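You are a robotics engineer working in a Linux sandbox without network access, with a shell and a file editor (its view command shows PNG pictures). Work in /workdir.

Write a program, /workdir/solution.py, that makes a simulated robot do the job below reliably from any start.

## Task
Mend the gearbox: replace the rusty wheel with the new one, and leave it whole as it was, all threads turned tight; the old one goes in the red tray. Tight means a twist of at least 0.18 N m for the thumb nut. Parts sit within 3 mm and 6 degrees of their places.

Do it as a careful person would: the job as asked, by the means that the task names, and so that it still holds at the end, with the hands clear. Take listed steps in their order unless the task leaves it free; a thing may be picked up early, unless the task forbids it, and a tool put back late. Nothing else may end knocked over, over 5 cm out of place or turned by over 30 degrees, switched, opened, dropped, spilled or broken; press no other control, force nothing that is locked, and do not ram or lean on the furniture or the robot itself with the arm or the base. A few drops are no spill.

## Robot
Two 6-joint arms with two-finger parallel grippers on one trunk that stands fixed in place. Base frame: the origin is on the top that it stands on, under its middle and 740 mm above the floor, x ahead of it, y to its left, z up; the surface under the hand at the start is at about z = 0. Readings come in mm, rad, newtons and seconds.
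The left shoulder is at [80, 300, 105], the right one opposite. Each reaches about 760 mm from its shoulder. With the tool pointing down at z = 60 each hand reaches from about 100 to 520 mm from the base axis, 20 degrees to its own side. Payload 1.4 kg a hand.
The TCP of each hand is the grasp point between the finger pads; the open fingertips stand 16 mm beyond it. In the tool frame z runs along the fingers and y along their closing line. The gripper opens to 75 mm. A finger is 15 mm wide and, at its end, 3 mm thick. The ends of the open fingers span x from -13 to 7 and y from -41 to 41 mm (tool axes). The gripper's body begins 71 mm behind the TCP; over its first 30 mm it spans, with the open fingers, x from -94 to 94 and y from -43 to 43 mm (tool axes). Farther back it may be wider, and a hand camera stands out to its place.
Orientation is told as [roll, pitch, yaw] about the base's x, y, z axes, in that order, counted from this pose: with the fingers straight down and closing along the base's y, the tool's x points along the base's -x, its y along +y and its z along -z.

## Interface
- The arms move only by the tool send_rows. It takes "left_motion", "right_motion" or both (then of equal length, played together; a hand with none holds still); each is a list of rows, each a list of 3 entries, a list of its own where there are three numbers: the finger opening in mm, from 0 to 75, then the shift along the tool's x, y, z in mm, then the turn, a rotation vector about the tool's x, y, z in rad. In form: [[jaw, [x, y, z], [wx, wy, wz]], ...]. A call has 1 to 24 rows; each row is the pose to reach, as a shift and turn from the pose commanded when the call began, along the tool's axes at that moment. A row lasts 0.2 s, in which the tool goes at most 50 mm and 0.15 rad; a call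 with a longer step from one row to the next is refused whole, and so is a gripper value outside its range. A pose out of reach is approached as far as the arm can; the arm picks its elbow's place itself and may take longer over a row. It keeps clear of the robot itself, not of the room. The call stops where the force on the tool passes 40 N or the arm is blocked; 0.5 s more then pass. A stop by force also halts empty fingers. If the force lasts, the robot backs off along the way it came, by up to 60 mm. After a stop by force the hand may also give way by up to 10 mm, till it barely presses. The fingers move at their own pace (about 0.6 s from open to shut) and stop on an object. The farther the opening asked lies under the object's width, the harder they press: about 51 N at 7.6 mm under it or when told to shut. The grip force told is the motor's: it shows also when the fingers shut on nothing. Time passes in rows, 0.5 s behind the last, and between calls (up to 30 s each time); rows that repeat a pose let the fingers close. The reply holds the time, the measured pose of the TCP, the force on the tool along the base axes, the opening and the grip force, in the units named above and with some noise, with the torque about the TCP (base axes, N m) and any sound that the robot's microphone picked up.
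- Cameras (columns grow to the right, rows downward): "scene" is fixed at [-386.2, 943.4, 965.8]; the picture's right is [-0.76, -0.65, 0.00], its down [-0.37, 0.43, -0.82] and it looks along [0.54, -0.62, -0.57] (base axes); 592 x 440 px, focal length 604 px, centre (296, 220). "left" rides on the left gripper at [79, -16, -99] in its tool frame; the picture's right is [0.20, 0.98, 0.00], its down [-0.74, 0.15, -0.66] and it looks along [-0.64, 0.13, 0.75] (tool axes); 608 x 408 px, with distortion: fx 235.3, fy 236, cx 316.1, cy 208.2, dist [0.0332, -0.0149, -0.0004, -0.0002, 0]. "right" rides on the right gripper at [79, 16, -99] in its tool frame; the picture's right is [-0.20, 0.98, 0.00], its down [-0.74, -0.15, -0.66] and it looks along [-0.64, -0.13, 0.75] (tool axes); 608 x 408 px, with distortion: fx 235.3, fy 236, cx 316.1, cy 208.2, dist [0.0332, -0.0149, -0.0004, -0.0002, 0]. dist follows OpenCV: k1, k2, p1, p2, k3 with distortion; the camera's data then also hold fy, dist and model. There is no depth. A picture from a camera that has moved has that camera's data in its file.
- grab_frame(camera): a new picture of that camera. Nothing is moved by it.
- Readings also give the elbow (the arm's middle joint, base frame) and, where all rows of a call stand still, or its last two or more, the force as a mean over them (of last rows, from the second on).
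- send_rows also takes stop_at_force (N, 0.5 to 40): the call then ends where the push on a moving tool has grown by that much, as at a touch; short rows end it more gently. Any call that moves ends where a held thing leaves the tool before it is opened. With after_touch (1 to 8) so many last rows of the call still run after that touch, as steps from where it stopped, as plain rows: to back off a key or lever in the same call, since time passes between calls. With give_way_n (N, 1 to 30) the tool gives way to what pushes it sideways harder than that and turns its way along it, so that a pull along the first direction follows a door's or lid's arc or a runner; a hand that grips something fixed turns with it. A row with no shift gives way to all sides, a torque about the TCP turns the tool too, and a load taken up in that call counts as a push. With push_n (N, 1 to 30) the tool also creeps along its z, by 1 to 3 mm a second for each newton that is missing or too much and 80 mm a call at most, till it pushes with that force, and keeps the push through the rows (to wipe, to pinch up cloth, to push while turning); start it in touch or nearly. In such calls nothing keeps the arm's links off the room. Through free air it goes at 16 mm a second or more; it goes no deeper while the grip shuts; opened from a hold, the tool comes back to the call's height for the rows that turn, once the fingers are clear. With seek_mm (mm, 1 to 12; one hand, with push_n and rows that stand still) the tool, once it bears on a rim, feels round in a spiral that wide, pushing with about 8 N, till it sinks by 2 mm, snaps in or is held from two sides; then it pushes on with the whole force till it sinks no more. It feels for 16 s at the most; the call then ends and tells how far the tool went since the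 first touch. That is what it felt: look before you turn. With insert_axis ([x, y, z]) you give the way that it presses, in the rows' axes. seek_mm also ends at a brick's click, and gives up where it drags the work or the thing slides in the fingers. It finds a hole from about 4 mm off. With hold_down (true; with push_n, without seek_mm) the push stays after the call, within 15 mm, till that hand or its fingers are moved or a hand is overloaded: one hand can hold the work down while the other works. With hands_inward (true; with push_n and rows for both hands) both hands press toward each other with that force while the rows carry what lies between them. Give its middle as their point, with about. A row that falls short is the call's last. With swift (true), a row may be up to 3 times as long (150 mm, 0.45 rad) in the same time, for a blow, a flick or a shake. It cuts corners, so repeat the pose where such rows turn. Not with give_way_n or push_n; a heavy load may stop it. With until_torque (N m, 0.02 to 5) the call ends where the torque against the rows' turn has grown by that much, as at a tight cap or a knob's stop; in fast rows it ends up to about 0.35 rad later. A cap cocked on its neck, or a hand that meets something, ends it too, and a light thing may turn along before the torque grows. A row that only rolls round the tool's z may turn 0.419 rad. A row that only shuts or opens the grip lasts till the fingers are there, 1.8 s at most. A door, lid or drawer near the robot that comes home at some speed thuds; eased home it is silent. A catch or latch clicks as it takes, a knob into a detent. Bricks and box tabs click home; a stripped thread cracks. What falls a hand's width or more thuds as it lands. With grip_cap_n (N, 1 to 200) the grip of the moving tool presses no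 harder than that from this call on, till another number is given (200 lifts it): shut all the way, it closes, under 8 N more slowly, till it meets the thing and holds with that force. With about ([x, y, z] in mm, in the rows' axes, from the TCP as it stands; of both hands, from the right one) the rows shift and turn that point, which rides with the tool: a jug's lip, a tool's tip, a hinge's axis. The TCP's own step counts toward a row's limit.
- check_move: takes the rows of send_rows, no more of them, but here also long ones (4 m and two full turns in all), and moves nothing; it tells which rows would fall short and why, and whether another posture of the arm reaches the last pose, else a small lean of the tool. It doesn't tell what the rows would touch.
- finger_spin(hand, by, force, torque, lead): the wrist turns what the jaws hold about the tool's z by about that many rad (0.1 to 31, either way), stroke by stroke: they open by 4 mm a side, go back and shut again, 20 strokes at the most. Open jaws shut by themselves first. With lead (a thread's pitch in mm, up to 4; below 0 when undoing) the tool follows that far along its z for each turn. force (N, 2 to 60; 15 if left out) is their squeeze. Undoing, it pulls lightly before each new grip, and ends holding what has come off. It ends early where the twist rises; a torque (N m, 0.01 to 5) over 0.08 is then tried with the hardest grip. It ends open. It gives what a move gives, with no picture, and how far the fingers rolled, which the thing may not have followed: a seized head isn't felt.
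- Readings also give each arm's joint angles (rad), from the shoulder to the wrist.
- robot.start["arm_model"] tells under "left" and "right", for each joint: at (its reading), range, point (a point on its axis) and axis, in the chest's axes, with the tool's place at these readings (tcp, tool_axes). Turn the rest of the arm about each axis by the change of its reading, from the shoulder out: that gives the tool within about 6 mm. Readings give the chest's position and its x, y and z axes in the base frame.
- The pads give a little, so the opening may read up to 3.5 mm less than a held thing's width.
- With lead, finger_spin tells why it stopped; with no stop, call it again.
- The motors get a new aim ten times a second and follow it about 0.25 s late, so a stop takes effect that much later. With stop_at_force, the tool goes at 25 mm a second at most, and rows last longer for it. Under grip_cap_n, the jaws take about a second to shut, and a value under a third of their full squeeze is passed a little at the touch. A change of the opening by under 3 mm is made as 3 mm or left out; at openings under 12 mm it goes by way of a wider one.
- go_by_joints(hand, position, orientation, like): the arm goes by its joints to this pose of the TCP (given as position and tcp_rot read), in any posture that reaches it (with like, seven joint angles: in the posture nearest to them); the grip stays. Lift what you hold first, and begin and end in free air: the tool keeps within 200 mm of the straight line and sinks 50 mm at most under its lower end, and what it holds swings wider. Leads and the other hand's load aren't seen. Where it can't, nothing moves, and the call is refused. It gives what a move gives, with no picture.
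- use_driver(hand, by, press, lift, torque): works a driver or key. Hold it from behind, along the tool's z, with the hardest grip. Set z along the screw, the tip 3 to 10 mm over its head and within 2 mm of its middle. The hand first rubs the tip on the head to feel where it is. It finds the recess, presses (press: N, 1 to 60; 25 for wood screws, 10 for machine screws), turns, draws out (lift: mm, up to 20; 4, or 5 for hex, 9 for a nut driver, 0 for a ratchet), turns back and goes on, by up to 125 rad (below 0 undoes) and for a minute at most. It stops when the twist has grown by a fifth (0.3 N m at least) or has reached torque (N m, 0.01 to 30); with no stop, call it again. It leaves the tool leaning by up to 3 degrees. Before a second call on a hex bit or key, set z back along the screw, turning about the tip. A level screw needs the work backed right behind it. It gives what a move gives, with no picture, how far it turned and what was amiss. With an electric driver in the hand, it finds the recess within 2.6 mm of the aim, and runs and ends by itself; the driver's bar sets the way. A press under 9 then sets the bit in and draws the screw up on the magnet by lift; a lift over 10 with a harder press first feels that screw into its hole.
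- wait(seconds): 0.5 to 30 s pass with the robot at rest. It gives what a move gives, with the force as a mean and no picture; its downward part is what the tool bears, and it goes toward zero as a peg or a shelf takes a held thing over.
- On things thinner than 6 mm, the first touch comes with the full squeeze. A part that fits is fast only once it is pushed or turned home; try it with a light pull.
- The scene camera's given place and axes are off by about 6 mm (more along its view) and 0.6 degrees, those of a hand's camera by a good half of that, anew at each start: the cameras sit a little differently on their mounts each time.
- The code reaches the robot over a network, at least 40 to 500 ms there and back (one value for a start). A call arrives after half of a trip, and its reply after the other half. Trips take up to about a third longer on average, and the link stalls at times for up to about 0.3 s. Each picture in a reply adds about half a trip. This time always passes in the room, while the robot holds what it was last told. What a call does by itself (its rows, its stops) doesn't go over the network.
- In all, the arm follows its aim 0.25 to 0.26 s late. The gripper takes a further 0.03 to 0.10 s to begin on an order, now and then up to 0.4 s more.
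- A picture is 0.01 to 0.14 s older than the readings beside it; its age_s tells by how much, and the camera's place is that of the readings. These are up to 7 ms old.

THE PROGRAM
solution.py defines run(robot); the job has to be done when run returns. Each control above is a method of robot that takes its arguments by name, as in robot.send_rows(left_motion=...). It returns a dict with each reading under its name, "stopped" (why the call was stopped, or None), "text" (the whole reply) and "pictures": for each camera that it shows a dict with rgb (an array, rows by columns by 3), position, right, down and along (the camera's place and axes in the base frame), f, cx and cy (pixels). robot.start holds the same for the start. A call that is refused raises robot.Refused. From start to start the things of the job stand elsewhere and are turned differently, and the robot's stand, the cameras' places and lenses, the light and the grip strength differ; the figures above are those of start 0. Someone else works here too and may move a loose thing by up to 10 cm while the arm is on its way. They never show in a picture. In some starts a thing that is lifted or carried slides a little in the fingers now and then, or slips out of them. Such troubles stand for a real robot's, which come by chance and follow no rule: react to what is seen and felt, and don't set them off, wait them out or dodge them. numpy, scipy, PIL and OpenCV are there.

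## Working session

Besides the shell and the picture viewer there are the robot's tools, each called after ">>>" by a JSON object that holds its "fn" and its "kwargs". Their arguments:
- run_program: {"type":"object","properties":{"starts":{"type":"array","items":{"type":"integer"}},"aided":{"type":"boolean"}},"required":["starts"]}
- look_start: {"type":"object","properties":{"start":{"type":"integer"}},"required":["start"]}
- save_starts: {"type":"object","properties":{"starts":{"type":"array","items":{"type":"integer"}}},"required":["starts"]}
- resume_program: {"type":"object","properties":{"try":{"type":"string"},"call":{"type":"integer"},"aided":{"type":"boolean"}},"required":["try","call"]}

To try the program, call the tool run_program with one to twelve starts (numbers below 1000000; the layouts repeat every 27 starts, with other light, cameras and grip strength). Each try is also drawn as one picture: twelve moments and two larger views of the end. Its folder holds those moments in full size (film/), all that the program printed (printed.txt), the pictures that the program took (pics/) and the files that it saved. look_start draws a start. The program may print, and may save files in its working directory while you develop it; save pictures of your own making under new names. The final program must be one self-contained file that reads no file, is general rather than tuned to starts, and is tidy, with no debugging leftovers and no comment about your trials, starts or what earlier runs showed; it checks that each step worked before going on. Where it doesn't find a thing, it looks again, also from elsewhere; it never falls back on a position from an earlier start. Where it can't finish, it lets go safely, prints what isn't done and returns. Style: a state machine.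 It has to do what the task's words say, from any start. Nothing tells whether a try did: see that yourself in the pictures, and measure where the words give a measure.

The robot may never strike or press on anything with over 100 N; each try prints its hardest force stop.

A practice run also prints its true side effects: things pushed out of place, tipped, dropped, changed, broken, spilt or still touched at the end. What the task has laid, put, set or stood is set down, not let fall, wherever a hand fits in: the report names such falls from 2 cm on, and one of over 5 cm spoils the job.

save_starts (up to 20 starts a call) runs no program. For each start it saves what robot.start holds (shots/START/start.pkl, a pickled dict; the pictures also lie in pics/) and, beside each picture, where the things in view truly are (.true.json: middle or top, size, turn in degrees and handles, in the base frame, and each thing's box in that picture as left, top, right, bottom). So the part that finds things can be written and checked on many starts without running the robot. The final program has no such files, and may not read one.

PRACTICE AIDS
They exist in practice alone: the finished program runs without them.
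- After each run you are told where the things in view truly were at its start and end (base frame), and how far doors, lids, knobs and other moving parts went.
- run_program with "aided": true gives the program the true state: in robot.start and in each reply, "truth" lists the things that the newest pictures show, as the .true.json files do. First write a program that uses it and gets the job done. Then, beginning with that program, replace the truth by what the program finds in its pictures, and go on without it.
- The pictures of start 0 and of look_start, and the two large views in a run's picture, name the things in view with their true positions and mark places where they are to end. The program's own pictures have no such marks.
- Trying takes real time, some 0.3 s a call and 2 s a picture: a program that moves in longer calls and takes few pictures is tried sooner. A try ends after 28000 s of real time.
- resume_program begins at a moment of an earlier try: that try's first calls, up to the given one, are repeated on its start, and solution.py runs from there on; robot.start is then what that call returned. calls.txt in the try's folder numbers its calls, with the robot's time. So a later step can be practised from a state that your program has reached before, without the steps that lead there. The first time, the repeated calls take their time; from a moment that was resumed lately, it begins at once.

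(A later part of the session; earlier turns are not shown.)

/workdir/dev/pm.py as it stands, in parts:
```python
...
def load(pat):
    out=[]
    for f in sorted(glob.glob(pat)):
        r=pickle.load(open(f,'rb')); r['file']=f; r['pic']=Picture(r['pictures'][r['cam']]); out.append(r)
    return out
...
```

>>> {"fn": "run_program", "kwargs": {"starts": [136,137,138,139,140,141,142,143,144,145,146,147]}}

```text
start 136: the program ran to its end; ended at 1203 s after 585 calls; force stops 0; side effects: none; picture: runs/044_start136/film.png
truly, at the start (base frame, mm): gearbox housing middle [236.0, 12.0, 29.0], turned -99.0 degrees; new wheel middle [312.0, 289.0, 27.0], turned 37.0 degrees; gear cover middle [191.0, 20.0, 53.0], turned -99.0 degrees; thumb nut middle [211.0, 91.0, 55.0], turned -99.0 degrees; thumb nut middle [188.0, -55.0, 55.0], turned -99.0 degrees; crank middle [245.0, -11.0, 76.0], turned -84.0 degrees; rusty wheel middle [203.0, 39.0, 45.0], turned -99.0 degrees; scrap top [379.0, -348.0, 4.0], turned -66.0 degrees; green parts tray middle [342.0, 300.0, 6.0], turned -70.0 degrees; red tray middle [379.0, -348.0, 16.0], turned -66.0 degrees; opener leaflet middle [581.0, 321.0, 133.0], turned -100.0 degrees; yellow t-shirt middle [568.0, -33.0, 38.0], its own corners (two of the hem, then the upper outer ends) [[653.0, -44.0, 2.0], [563.0, -60.0, 2.0], [550.0, 67.0, 1.0], [625.0, -108.0, 2.0]], the middle of its top edge [479.0, 27.0, 1.0], 17% lying open
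truly, at the end (base frame, mm): gearbox housing middle [237.0, 12.0, 29.0], turned -99.0 degrees; new wheel middle [203.0, 39.0, 45.0], turned -10.0 degrees; gear cover middle [192.0, 19.0, 53.0], turned -99.0 degrees; thumb nut middle [211.0, 91.0, 55.0], turned 59.0 degrees; thumb nut middle [188.0, -55.0, 55.0], turned -42.0 degrees; crank middle [245.0, -10.0, 76.0], turned -83.0 degrees; rusty wheel middle [376.0, -350.0, 21.0], turned 148.0 degrees; scrap top [379.0, -348.0, 4.0], turned -66.0 degrees; green parts tray middle [342.0, 300.0, 6.0], turned -70.0 degrees; red tray middle [379.0, -348.0, 16.0], turned -66.0 degrees; opener leaflet middle [581.0, 321.0, 133.0], turned -100.0 degrees
The gearbox is mended.

start 137: the program ran to its end; ended at 1452 s after 665 calls; force stops 0; side effects: none; picture: runs/044_start137/film.png
truly, at the start (base frame, mm): gearbox housing middle [206.0, -7.0, 29.0], turned -107.0 degrees; new wheel middle [217.0, 217.0, 17.0], turned 59.0 degrees; gear cover middle [163.0, 6.0, 53.0], turned -107.0 degrees; thumb nut middle [191.0, 74.0, 55.0], turned -107.0 degrees; thumb nut middle [149.0, -67.0, 55.0], turned -107.0 degrees; crank middle [212.0, -32.0, 76.0], turned -92.0 degrees; rusty wheel middle [176.0, 24.0, 45.0], turned -107.0 degrees; scrap top [450.0, -321.0, 4.0], turned -106.0 degrees; green parts tray middle [372.0, 300.0, 6.0], turned -119.0 degrees; red tray middle [450.0, -321.0, 16.0], turned -106.0 degrees; opener leaflet middle [574.0, 364.0, 133.0], turned -91.0 degrees; yellow t-shirt middle [568.0, -33.0, 38.0], its own corners (two of the hem, then the upper outer ends) [[653.0, -44.0, 2.0], [563.0, -60.0, 2.0], [550.0, 67.0, 1.0], [625.0, -108.0, 2.0]], the middle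 of its top edge [479.0, 27.0, 1.0], 17% lying open
truly, at the end (base frame, mm): gearbox housing middle [206.0, -7.0, 29.0], turned -107.0 degrees; new wheel middle [176.0, 24.0, 45.0], turned 73.0 degrees; gear cover middle [162.0, 5.0, 53.0], turned -106.0 degrees; thumb nut middle [191.0, 74.0, 55.0], turned 145.0 degrees; thumb nut middle [149.0, -68.0, 55.0], turned -101.0 degrees; crank middle [211.0, -32.0, 76.0], turned -92.0 degrees; rusty wheel middle [452.0, -313.0, 21.0], turned 148.0 degrees; scrap top [450.0, -321.0, 4.0], turned -106.0 degrees; green parts tray middle [372.0, 300.0, 6.0], turned -119.0 degrees; red tray middle [450.0, -321.0, 16.0], turned -106.0 degrees; opener leaflet middle [574.0, 364.0, 133.0], turned -91.0 degrees
The gearbox is mended.

start 138: the program ran to its end; ended at 1789 s after 855 calls; force stops 0; side effects: oh scrap was pushed out of place; picture: runs/044_start138/film.png
truly, at the start (base frame, mm): gearbox housing middle [199.0, 5.0, 29.0], turned -93.0 degrees; new wheel middle [231.0, 279.0, 17.0], turned 75.0 degrees; gear cover middle [154.0, 7.0, 53.0], turned -93.0 degrees; thumb nut middle [165.0, 80.0, 55.0], turned -93.0 degrees; thumb nut middle [159.0, -68.0, 55.0], turned -93.0 degrees; crank middle [211.0, -18.0, 76.0], turned -78.0 degrees; rusty wheel middle [163.0, 28.0, 45.0], turned -93.0 degrees; scrap top [386.0, -212.0, 4.0], turned -95.0 degrees; green parts tray middle [366.0, 285.0, 6.0], turned -95.0 degrees; red tray middle [386.0, -212.0, 16.0], turned -95.0 degrees; opener leaflet middle [593.0, 373.0, 133.0], turned -84.0 degrees; yellow t-shirt middle [568.0, -33.0, 38.0], its own corners (two of the hem, then the upper outer ends) [[653.0, -44.0, 2.0],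 [563.0, -60.0, 2.0], [550.0, 67.0, 1.0], [625.0, -108.0, 2.0]], the middle of its top edge [479.0, 27.0, 1.0], 17% lying open
truly, at the end (base frame, mm): gearbox housing middle [200.0, 5.0, 29.0], turned -93.0 degrees; new wheel middle [163.0, 27.0, 45.0], turned 28.0 degrees; gear cover middle [154.0, 6.0, 53.0], turned -92.0 degrees; thumb nut middle [165.0, 80.0, 55.0], turned 29.0 degrees; thumb nut middle [159.0, -68.0, 55.0], turned 74.0 degrees; crank middle [211.0, -18.0, 76.0], turned -78.0 degrees; rusty wheel middle [428.0, -254.0, 21.0], turned -26.0 degrees; scrap top [428.0, -252.0, 4.0], turned -75.0 degrees; green parts tray middle [366.0, 285.0, 6.0], turned -95.0 degrees; red tray middle [428.0, -252.0, 16.0], turned -75.0 degrees; opener leaflet middle [593.0, 373.0, 133.0], turned -84.0 degrees
Trouble with 'take off the crank': the crank has slipped out.
Trouble with 'put the cover back': the cover has slipped out.
The gearbox is mended.

start 139: the program ran to its end; ended at 1307 s after 680 calls; force stops 0; side effects: none; picture: runs/044_start139/film.png
truly, at the start (base frame, mm): gearbox housing middle [284.0, 46.0, 29.0], turned -111.0 degrees; new wheel middle [433.0, 267.0, 17.0], turned -7.0 degrees; gear cover middle [241.0, 62.0, 53.0], turned -111.0 degrees; thumb nut middle [223.0, -10.0, 55.0], turned -111.0 degrees; crank middle [288.0, 21.0, 76.0], turned -96.0 degrees; rusty wheel middle [256.0, 79.0, 45.0], turned -111.0 degrees; scrap top [396.0, -238.0, 4.0], turned -97.0 degrees; red tray middle [396.0, -238.0, 16.0], turned -97.0 degrees; green parts tray middle [357.0, 387.0, 6.0], turned -87.0 degrees; opener leaflet middle [595.0, 402.0, 133.0], turned -91.0 degrees; yellow t-shirt middle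 [568.0, 67.0, 38.0], its own corners (two of the hem, then the upper outer ends) [[653.0, 56.0, 2.0], [563.0, 40.0, 2.0], [550.0, 167.0, 1.0], [625.0, -8.0, 2.0]], the middle of its top edge [479.0, 127.0, 1.0], 17% lying open
truly, at the end (base frame, mm): gearbox housing middle [284.0, 46.0, 29.0], turned -111.0 degrees; new wheel middle [257.0, 79.0, 45.0], turned 39.0 degrees; gear cover middle [242.0, 61.0, 53.0], turned -111.0 degrees; thumb nut middle [275.0, 128.0, 55.0], turned -108.0 degrees; thumb nut middle [223.0, -10.0, 55.0], turned -102.0 degrees; crank middle [288.0, 22.0, 76.0], turned -95.0 degrees; rusty wheel middle [392.0, -240.0, 21.0], turned 2.0 degrees; scrap top [396.0, -238.0, 4.0], turned -97.0 degrees; green parts tray middle [357.0, 387.0, 6.0], turned -87.0 degrees; red tray middle [396.0, -238.0, 16.0], turned -97.0 degrees; opener leaflet middle [595.0, 402.0, 133.0], turned -91.0 degrees
The gearbox is mended.

start 140: the program ran to its end; ended at 1292 s after 691 calls; force stops 0; side effects: none; picture: runs/044_start140/film.png
truly, at the start (base frame, mm): gearbox housing middle [282.0, -30.0, 29.0], turned -137.0 degrees; brass gear middle [241.0, -16.0, 46.0], turned -122.0 degrees; new wheel middle [382.0, 333.0, 17.0], turned -54.0 degrees; gear cover middle [251.0, 4.0, 53.0], turned -137.0 degrees; thumb nut middle [311.0, 48.0, 55.0], turned -137.0 degrees; thumb nut middle [202.0, -52.0, 55.0], turned -137.0 degrees; crank middle [274.0, -54.0, 76.0], turned -122.0 degrees; rusty wheel middle [272.0, 12.0, 45.0], turned -137.0 degrees; scrap top [369.0, -352.0, 4.0], turned -69.0 degrees; red tray middle [369.0, -352.0, 16.0], turned -69.0 degrees; green parts tray middle [355.0, 238.0, 6.0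], turned -91.0 degrees; opener leaflet middle [582.0, 325.0, 133.0], turned -89.0 degrees; yellow t-shirt middle [568.0, -33.0, 38.0], its own corners (two of the hem, then the upper outer ends) [[653.0, -44.0, 2.0], [563.0, -60.0, 2.0], [550.0, 67.0, 1.0], [625.0, -108.0, 2.0]], the middle of its top edge [479.0, 27.0, 1.0], 17% lying open; sauce stand middle [220.0, 121.0, -219.0], turned -90.0 degrees; grey parts tray middle [555.0, 413.0, -275.0], turned -90.0 degrees
truly, at the end (base frame, mm): gearbox housing middle [282.0, -30.0, 29.0], turned -137.0 degrees; brass gear middle [241.0, -17.0, 46.0], turned -122.0 degrees; new wheel middle [272.0, 13.0, 45.0], turned 163.0 degrees; gear cover middle [252.0, 4.0, 53.0], turned -137.0 degrees; thumb nut middle [311.0, 48.0, 55.0], turned -101.0 degrees; thumb nut middle [202.0, -52.0, 55.0], turned 77.0 degrees; crank middle [274.0, -54.0, 76.0], turned -122.0 degrees; rusty wheel middle [369.0, -345.0, 21.0], turned -148.0 degrees; scrap top [369.0, -352.0, 4.0], turned -69.0 degrees; red tray middle [369.0, -352.0, 16.0], turned -69.0 degrees; green parts tray middle [355.0, 238.0, 6.0], turned -91.0 degrees; opener leaflet middle [582.0, 325.0, 133.0], turned -89.0 degrees
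Trouble with 'take off the cover': the cover has slipped out.
Trouble with 'take off the cover': the cover has slipped out.
The gearbox is mended.

start 141: the program ran to its end; ended at 1187 s after 645 calls; force stops 0; side effects: none; picture: runs/044_start141/film.png
truly, at the start (base frame, mm): gearbox housing middle [292.0, -25.0, 29.0], turned -104.0 degrees; new wheel middle [444.0, 206.0, 17.0], turned 35.0 degrees; gear cover middle [248.0, -13.0, 53.0], turned -104.0 degrees; thumb nut middle [274.0, 56.0, 55.0], turned -104.0 degrees; thumb nut middle [237.0, -87.0, 55.0], turned -104.0 degrees; crank middle [298.0, -49.0, 76.0], turned -89.0 degrees; rusty wheel middle [261.0, 5.0, 45.0], turned -104.0 degrees; scrap top [431.0, -283.0, 4.0], turned -117.0 degrees; red tray middle [431.0, -283.0, 16.0], turned -117.0 degrees; green parts tray middle [340.0, 260.0, 6.0], turned -90.0 degrees; opener leaflet middle [612.0, 356.0, 133.0], turned -91.0 degrees; yellow t-shirt middle [568.0, -33.0, 38.0], its own corners (two of the hem, then the upper outer ends) [[653.0, -44.0, 2.0], [563.0, -60.0, 2.0], [550.0, 67.0, 1.0], [625.0, -108.0, 2.0]], the middle of its top edge [479.0, 27.0, 1.0], 17% lying open
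truly, at the end (base frame, mm): gearbox housing middle [292.0, -25.0, 29.0], turned -104.0 degrees; brass gear middle [251.0, -36.0, 46.0], turned -89.0 degrees; new wheel middle [261.0, 5.0, 45.0], turned -74.0 degrees; gear cover middle [248.0, -14.0, 53.0], turned -104.0 degrees; thumb nut middle [274.0, 56.0, 55.0], turned -133.0 degrees; thumb nut middle [238.0, -87.0, 55.0], turned -99.0 degrees; crank middle [299.0, -48.0, 76.0], turned -88.0 degrees; rusty wheel middle [432.0, -288.0, 21.0], turned -31.0 degrees; scrap top [431.0, -283.0, 4.0], turned -117.0 degrees; green parts tray middle [340.0, 260.0, 6.0], turned -90.0 degrees; red tray middle [431.0, -283.0, 16.0], turned -117.0 degrees; opener leaflet middle [612.0, 356.0, 133.0], turned -91.0 degrees
The gearbox is mended.

start 142: the program ran to its end; ended at 1370 s after 656 calls; force stops 0; side effects: none; picture: runs/044_start142/film.png
truly, at the start (base frame, mm): gearbox housing middle [285.0, -21.0, 29.0], turned -56.0 degrees; new wheel middle [394.0, 276.0, 25.0], turned -59.0 degrees; gear cover middle [248.0, -46.0, 53.0], turned -56.0 degrees; thumb nut middle [213.0, 20.0, 55.0], turned -56.0 degrees; thumb nut middle [296.0, -103.0, 55.0], turned -56.0 degrees; crank middle [308.0, -32.0, 76.0], turned -41.0 degrees; rusty wheel middle [242.0, -24.0, 45.0], turned -56.0 degrees; scrap top [344.0, -307.0, 4.0], turned -102.0 degrees; green parts tray middle [365.0, 287.0, 6.0], turned -79.0 degrees; red tray middle [344.0, -307.0, 16.0], turned -102.0 degrees; opener leaflet middle [585.0, 359.0, 133.0], turned -95.0 degrees; yellow t-shirt middle [568.0, -33.0, 38.0], its own corners (two of the hem, then the upper outer ends) [[653.0, -44.0, 2.0], [563.0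, -60.0, 2.0], [550.0, 67.0, 1.0], [625.0, -108.0, 2.0]], the middle of its top edge [479.0, 27.0, 1.0], 17% lying open
truly, at the end (base frame, mm): gearbox housing middle [285.0, -21.0, 29.0], turned -56.0 degrees; brass gear middle [266.0, -59.0, 46.0], turned -41.0 degrees; new wheel middle [242.0, -24.0, 45.0], turned 35.0 degrees; gear cover middle [248.0, -46.0, 53.0], turned -56.0 degrees; crank middle [308.0, -32.0, 76.0], turned -41.0 degrees; rusty wheel middle [343.0, -311.0, 21.0], turned -121.0 degrees; scrap top [344.0, -307.0, 4.0], turned -102.0 degrees; red tray middle [344.0, -307.0, 16.0], turned -102.0 degrees; green parts tray middle [365.0, 287.0, 6.0], turned -79.0 degrees; opener leaflet middle [585.0, 359.0, 133.0], turned -95.0 degrees
The gearbox is mended.

start 143: the program ran to its end; ended at 1137 s after 605 calls; force stops 0; side effects: none; picture: runs/044_start143/film.png
truly, at the start (base frame, mm): gearbox housing middle [265.0, -17.0, 29.0], turned -106.0 degrees; gear cover middle [221.0, -5.0, 53.0], turned -106.0 degrees; thumb nut middle [249.0, 64.0, 55.0], turned -106.0 degrees; thumb nut middle [208.0, -78.0, 55.0], turned -106.0 degrees; crank middle [270.0, -41.0, 76.0], turned -91.0 degrees; rusty wheel middle [234.0, 14.0, 45.0], turned -106.0 degrees; scrap top [367.0, -283.0, 4.0], turned -67.0 degrees; red tray middle [367.0, -283.0, 16.0], turned -67.0 degrees; green parts tray middle [350.0, 227.0, 6.0], turned -81.0 degrees; opener leaflet middle [545.0, 412.0, 133.0], turned -91.0 degrees; yellow t-shirt middle [518.0, 17.0, 38.0], its own corners (two of the hem, then the upper outer ends) [[603.0, 6.0, 2.0], [513.0, -10.0, 2.0], [500.0, 117.0, 1.0], [575.0, -58.0, 2.0]], the middle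 of its top edge [429.0, 77.0, 1.0], 17% lying open
truly, at the end (base frame, mm): gearbox housing middle [265.0, -17.0, 29.0], turned -106.0 degrees; brass gear middle [223.0, -27.0, 46.0], turned -91.0 degrees; new wheel middle [235.0, 14.0, 45.0], turned 14.0 degrees; gear cover middle [221.0, -5.0, 53.0], turned -106.0 degrees; thumb nut middle [249.0, 64.0, 55.0], turned 136.0 degrees; thumb nut middle [209.0, -78.0, 55.0], turned -11.0 degrees; crank middle [271.0, -41.0, 76.0], turned -90.0 degrees; rusty wheel middle [366.0, -284.0, 21.0], turned -119.0 degrees; scrap top [367.0, -283.0, 4.0], turned -67.0 degrees; red tray middle [367.0, -283.0, 16.0], turned -67.0 degrees; green parts tray middle [350.0, 227.0, 6.0], turned -81.0 degrees; opener leaflet middle [545.0, 412.0, 133.0], turned -91.0 degrees
The gearbox is mended.

start 144: the program ran to its end; ended at 1394 s after 625 calls; force stops 0; side effects: none; picture: runs/044_start144/film.png
truly, at the start (base frame, mm): gearbox housing middle [191.0, -30.0, 29.0], turned -86.0 degrees; new wheel middle [157.0, 158.0, 17.0], turned 66.0 degrees; gear cover middle [145.0, -33.0, 53.0], turned -86.0 degrees; thumb nut middle [149.0, 41.0, 55.0], turned -86.0 degrees; thumb nut middle [158.0, -106.0, 55.0], turned -86.0 degrees; crank middle [204.0, -51.0, 76.0], turned -71.0 degrees; rusty wheel middle [152.0, -11.0, 45.0], turned -86.0 degrees; scrap top [358.0, -297.0, 4.0], turned -106.0 degrees; red tray middle [358.0, -297.0, 16.0], turned -106.0 degrees; opener leaflet middle [534.0, 337.0, 133.0], turned -99.0 degrees; green parts tray middle [298.0, 232.0, 6.0], turned -63.0 degrees; yellow t-shirt middle [518.0, -33.0, 38.0], its own corners (two of the hem, then the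 upper outer ends) [[603.0, -44.0, 2.0], [513.0, -60.0, 2.0], [500.0, 67.0, 1.0], [575.0, -108.0, 2.0]], the middle of its top edge [429.0, 27.0, 1.0], 17% lying open
truly, at the end (base frame, mm): gearbox housing middle [191.0, -30.0, 29.0], turned -86.0 degrees; brass gear middle [155.0, -53.0, 46.0], turned -71.0 degrees; new wheel middle [152.0, -11.0, 45.0], turned 63.0 degrees; gear cover middle [146.0, -33.0, 53.0], turned -87.0 degrees; thumb nut middle [149.0, 41.0, 55.0], turned 156.0 degrees; thumb nut middle [158.0, -106.0, 55.0], turned 46.0 degrees; crank middle [204.0, -49.0, 76.0], turned -70.0 degrees; rusty wheel middle [358.0, -292.0, 21.0], turned -119.0 degrees; scrap top [358.0, -297.0, 4.0], turned -106.0 degrees; red tray middle [358.0, -297.0, 16.0], turned -106.0 degrees; green parts tray middle [298.0, 232.0, 6.0], turned -63.0 degrees; opener leaflet middle [534.0, 337.0, 133.0], turned -99.0 degrees; yellow t-shirt middle [518.0, -33.0, 38.0], its own corners (two of the hem, then the upper outer ends) [[603.0, -44.0, 2.0], [513.0, -60.0, 2.0], [500.0, 67.0, 1.0], [575.0, -108.0, 2.0]], the middle of its top edge [429.0, 27.0, 1.0], 17% lying open
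The gearbox is mended.

start 145: the program ran to its end; ended at 1237 s after 715 calls; force stops 0; side effects: none; picture: runs/044_start145/film.png
truly, at the start (base frame, mm): gearbox housing middle [284.0, -11.0, 29.0], turned -74.0 degrees; new wheel middle [233.0, 315.0, 17.0], turned 155.0 degrees; gear cover middle [240.0, -23.0, 53.0], turned -74.0 degrees; thumb nut middle [228.0, 50.0, 55.0], turned -74.0 degrees; thumb nut middle [268.0, -92.0, 55.0], turned -74.0 degrees; crank middle [302.0, -29.0, 76.0], turned -59.0 degrees; rusty wheel middle [242.0, 0.0, 45.0], turned -74.0 degrees; scrap top [336.0, -300.0, 4.0], turned -83.0 degrees; red tray middle [336.0, -300.0, 16.0], turned -83.0 degrees; green parts tray middle [429.0, 226.0, 6.0], turned -96.0 degrees; opener leaflet middle [616.0, 404.0, 133.0], turned -90.0 degrees; yellow t-shirt middle [568.0, 17.0, 38.0], its own corners (two of the hem, then the upper outer ends) [[653.0, 6.0, 2.0], [563.0, -10.0, 2.0], [550.0, 117.0, 1.0], [625.0, -58.0, 2.0]], the middle of its top edge [479.0, 77.0, 1.0], 17% lying open
truly, at the end (base frame, mm): gearbox housing middle [284.0, -11.0, 29.0], turned -74.0 degrees; brass gear middle [253.0, -42.0, 46.0], turned -59.0 degrees; new wheel middle [242.0, -1.0, 45.0], turned 164.0 degrees; gear cover middle [240.0, -24.0, 53.0], turned -75.0 degrees; thumb nut middle [228.0, 50.0, 55.0], turned -160.0 degrees; thumb nut middle [268.0, -92.0, 55.0], turned 13.0 degrees; crank middle [301.0, -28.0, 76.0], turned -58.0 degrees; rusty wheel middle [331.0, -312.0, 21.0], turned -122.0 degrees; scrap top [336.0, -300.0, 4.0], turned -83.0 degrees; red tray middle [336.0, -300.0, 16.0], turned -83.0 degrees; green parts tray middle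 [429.0, 226.0, 6.0], turned -96.0 degrees; opener leaflet middle [616.0, 404.0, 133.0], turned -90.0 degrees
The gearbox is mended.

start 146: the program ran to its end; ended at 1187 s after 622 calls; force stops 0; side effects: none; picture: runs/044_start146/film.png
truly, at the start (base frame, mm): gearbox housing middle [323.0, -159.0, 29.0], turned -77.0 degrees; new wheel middle [223.0, 231.0, 17.0], turned -99.0 degrees; gear cover middle [278.0, -169.0, 53.0], turned -77.0 degrees; thumb nut middle [269.0, -96.0, 55.0], turned -77.0 degrees; thumb nut middle [303.0, -240.0, 55.0], turned -77.0 degrees; crank middle [340.0, -177.0, 76.0], turned -62.0 degrees; rusty wheel middle [281.0, -147.0, 45.0], turned -77.0 degrees; scrap top [415.0, -430.0, 4.0], turned -52.0 degrees; red tray middle [415.0, -430.0, 16.0], turned -52.0 degrees; opener leaflet middle [613.0, 239.0, 133.0], turned -90.0 degrees; green parts tray middle [397.0, 98.0, 6.0], turned -89.0 degrees; yellow t-shirt middle [568.0, -133.0, 38.0], its own corners (two of the hem, then the upper outer ends) [[653.0, -144.0, 2.0], [563.0, -160.0, 2.0], [550.0, -33.0, 1.0], [625.0, -208.0, 2.0]], the middle of its top edge [479.0, -73.0, 1.0], 17% lying open
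truly, at the end (base frame, mm): gearbox housing middle [323.0, -159.0, 29.0], turned -77.0 degrees; brass gear middle [291.0, -189.0, 46.0], turned -61.0 degrees; new wheel middle [282.0, -147.0, 45.0], turned -47.0 degrees; gear cover middle [279.0, -170.0, 53.0], turned -77.0 degrees; thumb nut middle [304.0, -240.0, 55.0], turned -68.0 degrees; crank middle [340.0, -177.0, 76.0], turned -60.0 degrees; rusty wheel middle [411.0, -435.0, 21.0], turned 179.0 degrees; scrap top [415.0, -430.0, 4.0], turned -52.0 degrees; red tray middle [415.0, -430.0, 16.0], turned -52.0 degrees; green parts tray middle [397.0, 98.0, 6.0], turned -89.0 degrees; opener leaflet middle [613.0, 239.0, 133.0], turned -90.0 degrees; yellow t-shirt middle [568.0, -133.0, 38.0], its own corners (two of the hem, then the upper outer ends) [[653.0, -144.0, 2.0], [563.0, -160.0, 2.0], [550.0, -33.0, 1.0], [625.0, -208.0, 2.0]], the middle of its top edge [479.0, -73.0, 1.0], 17% lying open
The gearbox is mended.

start 147: the program ran to its end; ended at 1272 s after 608 calls; force stops 0; side effects: none; picture: runs/044_start147/film.png
truly, at the start (base frame, mm): gearbox housing middle [233.0, -61.0, 29.0], turned -107.0 degrees; new wheel middle [214.0, 231.0, 17.0], turned -88.0 degrees; gear cover middle [190.0, -47.0, 53.0], turned -107.0 degrees; thumb nut middle [220.0, 21.0, 55.0], turned -107.0 degrees; thumb nut middle [175.0, -120.0, 55.0], turned -107.0 degrees; crank middle [238.0, -86.0, 76.0], turned -92.0 degrees; rusty wheel middle [204.0, -30.0, 45.0], turned -107.0 degrees; scrap top [409.0, -333.0, 4.0], turned -111.0 degrees; red tray middle [409.0, -333.0, 16.0], turned -111.0 degrees; green parts tray middle [340.0, 250.0, 6.0], turned -106.0 degrees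; opener leaflet middle [602.0, 367.0, 133.0], turned -88.0 degrees; yellow t-shirt middle [568.0, -33.0, 38.0], its own corners (two of the hem, then the upper outer ends) [[653.0, -44.0, 2.0], [563.0, -60.0, 2.0], [550.0, 67.0, 1.0], [625.0, -108.0, 2.0]], the middle of its top edge [479.0, 27.0, 1.0], 17% lying open
truly, at the end (base frame, mm): gearbox housing middle [233.0, -61.0, 29.0], turned -108.0 degrees; brass gear middle [191.0, -70.0, 46.0], turned -93.0 degrees; new wheel middle [204.0, -29.0, 45.0], turned -135.0 degrees; gear cover middle [190.0, -47.0, 53.0], turned -108.0 degrees; thumb nut middle [220.0, 21.0, 55.0], turned -31.0 degrees; crank middle [239.0, -85.0, 76.0], turned -92.0 degrees; rusty wheel middle [405.0, -330.0, 21.0], turned 152.0 degrees; scrap top [409.0, -333.0, 4.0], turned -111.0 degrees; red tray middle [409.0, -333.0, 16.0], turned -111.0 degrees; green parts tray middle [340.0, 250.0, 6.0], turned -106.0 degrees; opener leaflet middle [602.0, 367.0, 133.0], turned -88.0 degrees
The gearbox is mended.
```

View /workdir/runs/044_start138/film.png

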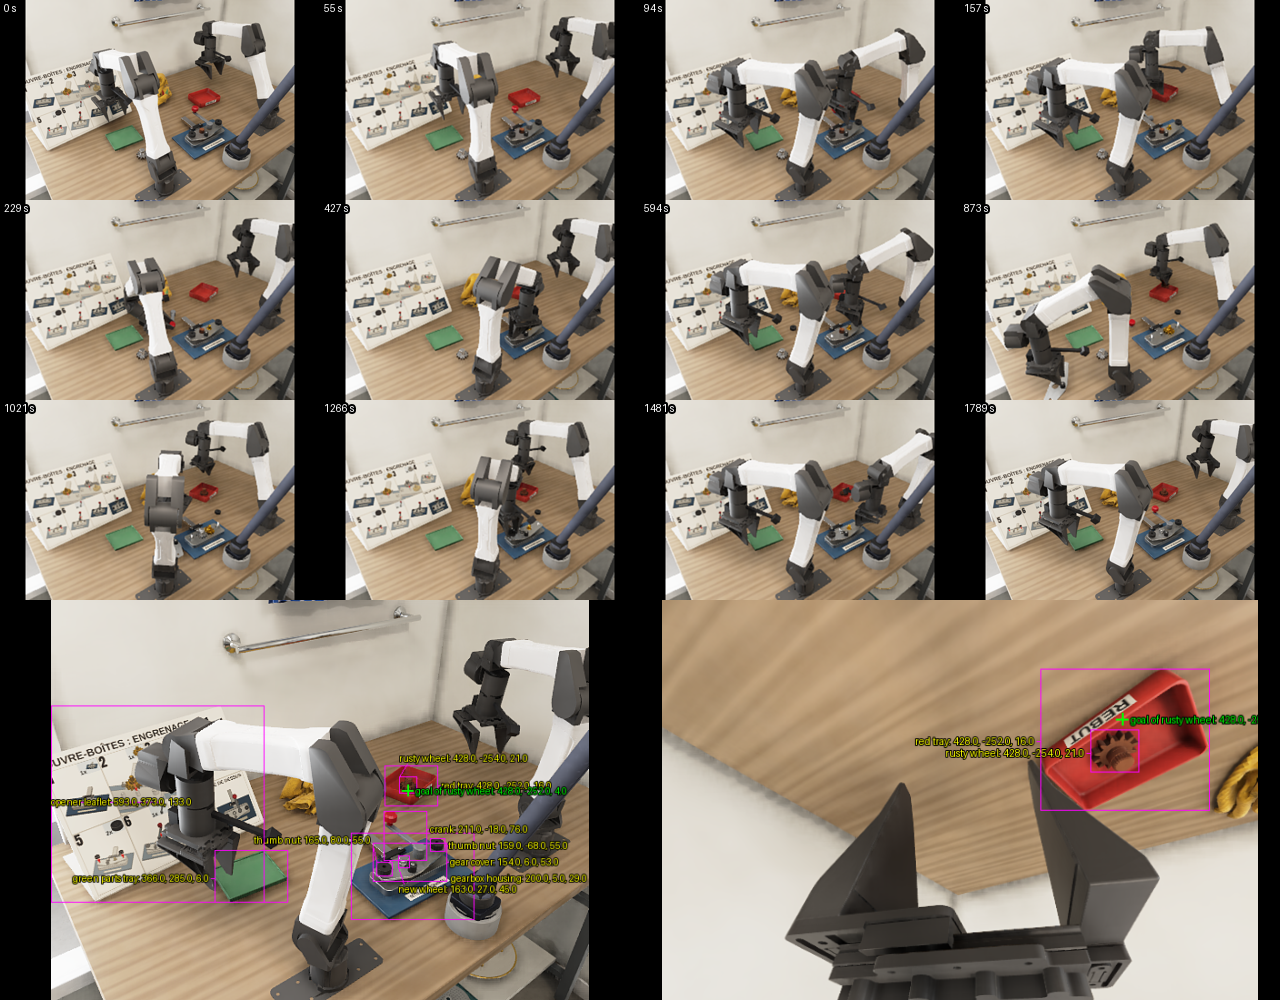

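```bash
cd /workdir; ls runs/044_start138 runs/044_start138/film; cat runs/044_start138/printed.txt; ls runs/044_start138/pics | tr '\n' ' ' | cut -c1-3000; cat dev/dbg.py
```

```text
runs/044_start138:
calls.txt
film
film.png
pics
printed.txt
solution.py

runs/044_start138/film:
00_0s.png
01_55s.png
02_94s.png
03_157s.png
04_229s.png
05_427s.png
06_594s.png
07_873s.png
08_1021s.png
09_1266s.png
10_1481s.png
11_1789s.png
Trouble with 'take off the crank': the crank has slipped out.
Trouble with 'put the cover back': the cover has slipped out.
The gearbox is mended.
000_left.json 000_left.png 000_right.json 000_right.png 000_scene.json 000_scene.png 001_right.json 001_right.png 005_right.json 005_right.png 008_right.json 008_right.png 011_right.json 011_right.png 013_right.json 013_right.png 016_right.json 016_right.png 018_right.json 018_right.png 019_left.json 019_left.png 023_left.json 023_left.png 026_left.json 026_left.png 029_left.json 029_left.png 032_left.json 032_left.png 034_left.json 034_left.png 037_right.json 037_right.png 039_right.json 039_right.png 043_left.json 043_left.png 046_left.json 046_left.png 052_right.json 052_right.png 055_right.json 055_right.png 064_right.json 064_right.png 066_right.json 066_right.png 073_right.json 073_right.png 079_right.json 079_right.png 084_right.json 084_right.png 089_right.json 089_right.png 100_right.json 100_right.png 102_right.json 102_right.png 105_right.json 105_right.png 110_left.json 110_left.png 114_left.json 114_left.png 124_left.json 124_left.png 132_left.json 132_left.png 134_left.json 134_left.png 140_left.json 140_left.png 146_left.json 146_left.png 155_left.json 155_left.png 164_left.json 164_left.png 166_left.json 166_left.png 168_left.json 168_left.png 172_left.json 172_left.png 174_left.json 174_left.png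 176_left.json 176_left.png 179_left.json 179_left.png 181_left.json 181_left.png 187_left.json 187_left.png 260_left.json 260_left.png 269_left.json 269_left.png 273_right.json 273_right.png 275_right.json 275_right.png 283_right.json 283_right.png 286_right.json 286_right.png 348_right.json 348_right.png 357_right.json 357_right.png 360_left.json 360_left.png 363_left.json 363_left.png 373_left.json 373_left.png 377_left.json 377_left.png 379_left.json 379_left.png 385_left.json 385_left.png 393_left.json 393_left.png 396_right.json 396_right.png 401_right.json 401_right.png 407_right.json 407_right.png 409_right.json 409_right.png 413_right.json 413_right.png 416_right.json 416_right.png 426_right.json 426_right.png 428_left.json 428_left.png 430_left.json 430_left.png 433_left.json 433_left.png 441_left.json 441_left.png 443_left.json 443_left.png 445_left.json 445_left.png 450_left.json 450_left.png 452_left.json 452_left.png 457_left.json 457_left.png 466_left.json 466_left.png 471_left.json 471_left.png 481_left.json 481_left.png 482_left.json 482_left.png 485_left.json 485_left.png 489_left.json 489_left.png 498_left.json 498_left.png 500_left.json 500_left.png 508_left.json 508_left.png 510_left.json 510_left.png 512_left.json 512_left.png 516_left.json 516_left.png 518_left.json 518_left.png 521_left.json 521_left.png 523_left.json 523_left.png 526_left.json 526_left.png 530_left.json 530_left.png 532_left.json 532_left.png 537_left.json 537_left.png 546_left.json 546_left.png 548_left.json 548_left.png 551_left.json 551_left.png 553_left.json 553_left.png 555_left.json 555_left.png 558_left.json 558_left.png 560_left.json 560_left.png 565_left.json 565_left.png 575_left.json 575_left.png 580_left.json 580_left.png 600_left.json 


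# ======== development hooks (not part of the final program)
import pickle, os, re, time, functools, traceback, sys
np.set_printoptions(precision=2,suppress=True,linewidth=220)
def brief(r):
    t=' | '.join(l for l in r['text'].split('\n') if not any(l.startswith(k) for k in('left_','right_','chest','time','left joints allow','right joints allow','taken')))
    return t[:400]
class DBG: fresh=False; n=0; link=None; job=None; depth=0; log=[]; save=True
import builtins
def say(*a): builtins.print(f'[{DBG.n} {DBG.link.last["time"] if DBG.link else 0:.0f}s]'+' '*DBG.depth,*a,file=open('log.txt','a'))
def print(*a):
    e=sys.exc_info()[1]
    if e is not None and not isinstance(e,Trouble): a=a+(traceback.format_exc(),)
    say('PRINT',*a); builtins.print(f'[{DBG.n}]',*a)
_call=Link.call
def call(self,name,**a):
    r=_call(self,name,**a); DBG.n+=1; DBG.link=self
    b=brief(r)
    if b: say(f'!! {name}: {b}')
    return r
Link.call=call
_play=Hand.play
def play(self,aims,jaw=None,**k):
    a0=self.aim
    try: return _play(self,aims,jaw,**k)
    finally:
        pickle.dump(dict(n=DBG.n,side=self.side,a0=a0,aim=self.aim,known=not self.stopped,rows=len(aims),read=self.read_pose(),q=self.read_joints(),F=self.reading('force'),M=self.reading('moment'),jaw=self.opening,load=self.load and self.load.name,pose=self.pose(),t=self.link.last['time'],where=[f.name for f in traceback.extract_stack()[-6:-1]]),open('plays.pkl','ab'))
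Hand.play=play
def snapshot():
    j=DBG.job
    return dict(box=j.box,parts=[dict(name=p.name,mounted=p.mounted,lying=p.lying,lost=p.lost,hand=p.hand and p.hand.side,held=p.held) for p in j.parts],bare=np.packbits(j.table.bare),state=j.state,spread=j.spread)
_look=Hand.look
def look(self):
    p=_look(self); L=self.link.last; p.n=DBG.n
    if DBG.save: pickle.dump(dict(data={k:v for k,v in L['pictures'][self.side].items()},side=self.side,tool=self.pose(),C=self.camera,opening=self.opening,q=self.read_joints(),truth=L.get('truth'),time=L['time'],extra=snapshot(),where=[f.name for f in traceback.extract_stack()[:-1] if f.name not in('w','look')][-5:]),open(f'look_{DBG.n:04d}.pkl','wb'))
    return p
Hand.look=look
def hs(h):
    T=h.pose(); return f'{h.side[0]} p={T[:3,3].round(1)} hd={heading_of(T):.2f} tilt={tilt_of(T):.2f} lead={(h.aim[:3,3]-h.read_pose()[:3,3]).round(1)} F={h.reading("force")} Mz={h.reading("moment")[2]} jaw={h.opening}'
def nm(x):
    if isinstance(x,Part): return x.name
    if isinstance(x,Hand): return x.side
    if isinstance(x,np.ndarray) and x.shape==(4,4): return f'<{x[0,3]:.1f},{x[1,3]:.1f},{x[2,3]:.1f} y{np.degrees(yaw_of(x if x[2,2]>0 else x[:3,:3]@DOWN)):.1f} t{np.degrees(tilt_of(x)):.1f}{"" if x[2,2]>0 else "v"}>'
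    if isinstance(x,(float,np.floating)): return f'{x:.2f}'
    if isinstance(x,tuple): return '('+', '.join(map(nm,x))+')'
    if isinstance(x,(bool,np.bool_,int,Enum)) or x is None: return str(x)
    if isinstance(x,np.ndarray) and x.size<7: return str(x)
    return '.'
def trace(cls,name,before=True,after=None):
    f=getattr(cls,name)
    def w(self,*a,**k):
        if isinstance(self,Cell): DBG.job=self
        if before: say(f'> {name}',*map(nm,a))
        DBG.depth+=before
        try: r=f(self,*a,**k)
        finally: DBG.depth-=before
        if after: say(f'< {name}',*([] if before else map(nm,a)),'=',nm(r),after(self,*a))
        return r
    setattr(cls,name,w)
no=lambda *a:''
for n in 'survey crank_off nuts_off cover_off old_wheel_out new_wheel_in cover_on nuts_on crank_on inspect withdraw retrieve pick park insert unscrew screw_down'.split(): trace(Job,n)
trace(Job,'travel',False,lambda s,h,*a:hs(h))
trace(Job,'tug',False,lambda s,h,*a:hs(h))

for n in 'choose_grip rescue_grip parking_spot fit_mounted sits brass_turn'.split(): trace(Job,n,False,no)
trace(Job,'find_box',False,no)
trace(Job,'fit_held',False,no)
trace(Job,'watch_load',False,lambda s,p,*a:f'grip at {apply(p.held,p.pinches[0])} axis {p.held[:2,2]} yaw {np.degrees(yaw_of(DOWN@p.held[:3,:3])):.1f}')
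trace(Job,'spot',False,lambda s,p,*a:nm(p.lying))
trace(Job,'follow',False,lambda s,p,*a:nm(p.lying))
trace(Job,'is_settled',False,lambda s,p,*a:nm(s.pose_of(p))+f' askew {p.askew(s.pose_of(p)):.2f}')
trace(Rummage,'best',False,no)
for n in 'close_in squeeze tighten regrip'.split(): trace(Job,n,False,lambda s,h,*a:hs(h))
for n in 'draw_up line_up sink snap_home'.split(): trace(Job,n,False,lambda s,p,*a:hs(p.hand)+f' under={s.pose_of(p)[2,3]:.1f}')
trace(Job,'set_down',False,no)
trace(Hand,'wiggle',False,lambda h,*a:hs(h))
trace(Hand,'twirl',False,lambda h,*a:hs(h))
trace(Hand,'find_camera',False,no)
PLAIN=(np.ndarray,float,int,bool,str,type(None),np.floating,np.bool_)
def plain(o): return {k:v for k,v in o.__dict__.items() if isinstance(v,PLAIN)}
def save_state(j,step):
    pickle.dump(dict(step=step,n=DBG.n,start=DBG.start,job=plain(j),table=plain(j.table),hands=[plain(h) for h in j.hands],parts=[({k:getattr(p,k) for k in KEEP if hasattr(p,k)},p.hand and p.hand.side) for p in j.parts],used=j.used_spots,tight=[n in j.tight for n in j.nuts]),open(f'state_{DBG.n:04d}.pkl','wb'))
KEEP='mounted lying lost held fallen'.split()
def hook(name):
    f=getattr(Job,name)
    def w(self):
        save_state(self,name.upper()); return f(self)
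    setattr(Job,name,w)
for st in list(Step)[:-1]: hook(st.name.lower())
RESUME=None
def run(robot):
    if RESUME:
        S=pickle.load(open(RESUME,'rb')); now=dict(robot.start)
        class Shim:
            start={**S['start'],**now}; Refused=robot.Refused
            def __getattr__(self,k): return getattr(robot,k)
        Shim.start['arm_model']=S['start']['arm_model']
        j=Job(Shim()); DBG.n=S['n']; DBG.start=S['start']; j.__dict__.update(S['job']); j.table.__dict__.update(S['table'])
        for h,d in zip(j.hands,S['hands']): h.__dict__.update(d)
        for p,(d,side) in zip(j.parts,S['parts']):
            p.__dict__.update(d); p.hand=next((h for h in j.hands if h.side==side),None)
            if p.hand: p.hand.load=p
        j.used_spots=S['used']; j.tight={n for n,t in zip(j.nuts,S['tight']) if t}; step=Step[S['step']]
    else:
        DBG.start={k:v for k,v in robot.start.items() if k!='pictures'}; j=Job(robot); step=Step.SURVEY
    DBG.job=j; DBG.link=j.link
    try: j.work(step)
    except Exception: print(traceback.format_exc())
    print('END',j.link.last['time'])
```

```bash
cd /workdir && sed -n 60,135p runs/044_start138/calls.txt | tr '\n' ';'; python3 - <<'E'
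from PIL import Image, ImageDraw
import json
d='runs/044_start138/pics/'
names='064_right 066_right 073_right 079_right 084_right 089_right 100_right 102_right 105_right'.split()
W,H=608,408
im=Image.new('RGB',(W*3,H*3))
for i,n in enumerate(names):
    p=Image.open(d+n+'.png').convert('RGB'); j=json.load(open(d+n+'.json'))
    ImageDraw.Draw(p).text((5,5),n+' '+str([round(v) for v in j['position']]),fill=(255,255,0))
    im.paste(p,(i%3*W,i//3*H))
im.save('/tmp/m138.png')
E
```

```text
60 124.5 s send_rows;61 124.7 s grab_frame;62 128.6 s send_rows;63 130.1 s send_rows;64 133.1 s send_rows;65 133.4 s grab_frame;66 137.3 s send_rows;67 138.9 s send_rows;68 144.1 s send_rows;69 144.4 s grab_frame;70 148.6 s send_rows;71 150.2 s send_rows;72 151.6 s send_rows;73 153.5 s send_rows;74 154.9 s send_rows;75 156.4 s send_rows;76 157.4 s go_by_joints;77 161.2 s send_rows;78 161.4 s grab_frame;79 165.5 s send_rows;80 165.8 s grab_frame;81 169.8 s send_rows;82 170.1 s grab_frame;83 184.1 s send_rows;84 189.7 s send_rows;85 191.5 s send_rows;86 191.7 s grab_frame;87 193.6 s send_rows;88 194.5 s send_rows;89 194.8 s grab_frame;90 196.5 s send_rows;91 197.4 s send_rows;92 198.4 s send_rows;93 199.4 s send_rows;94 200.3 s send_rows;95 201.3 s send_rows;96 202.3 s send_rows;97 203.3 s send_rows;98 204.3 s send_rows;99 204.6 s grab_frame;100 206.0 s send_rows;101 207.0 s send_rows;102 208.0 s send_rows;103 208.9 s send_rows;104 209.9 s send_rows;105 210.8 s send_rows;106 211.1 s grab_frame;107 212.8 s send_rows;108 213.0 s grab_frame;109 215.5 s send_rows;110 217.1 s send_rows;111 223.2 s send_rows;112 225.4 s send_rows;113 225.7 s grab_frame;114 227.8 s send_rows;115 229.3 s send_rows;116 235.6 s send_rows;117 239.6 s send_rows;118 239.8 s grab_frame;119 241.9 s send_rows;120 242.9 s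 send_rows;121 243.8 s send_rows;122 245.4 s send_rows;123 251.8 s send_rows;124 257.0 s send_rows;125 257.2 s grab_frame;126 259.3 s send_rows;127 260.9 s send_rows;128 261.9 s send_rows;129 263.2 s send_rows;130 264.8 s send_rows;131 266.4 s send_rows;132 270.6 s send_rows;133 270.8 s grab_frame;134 274.8 s send_rows;135 275.1 s grab_frame;
```

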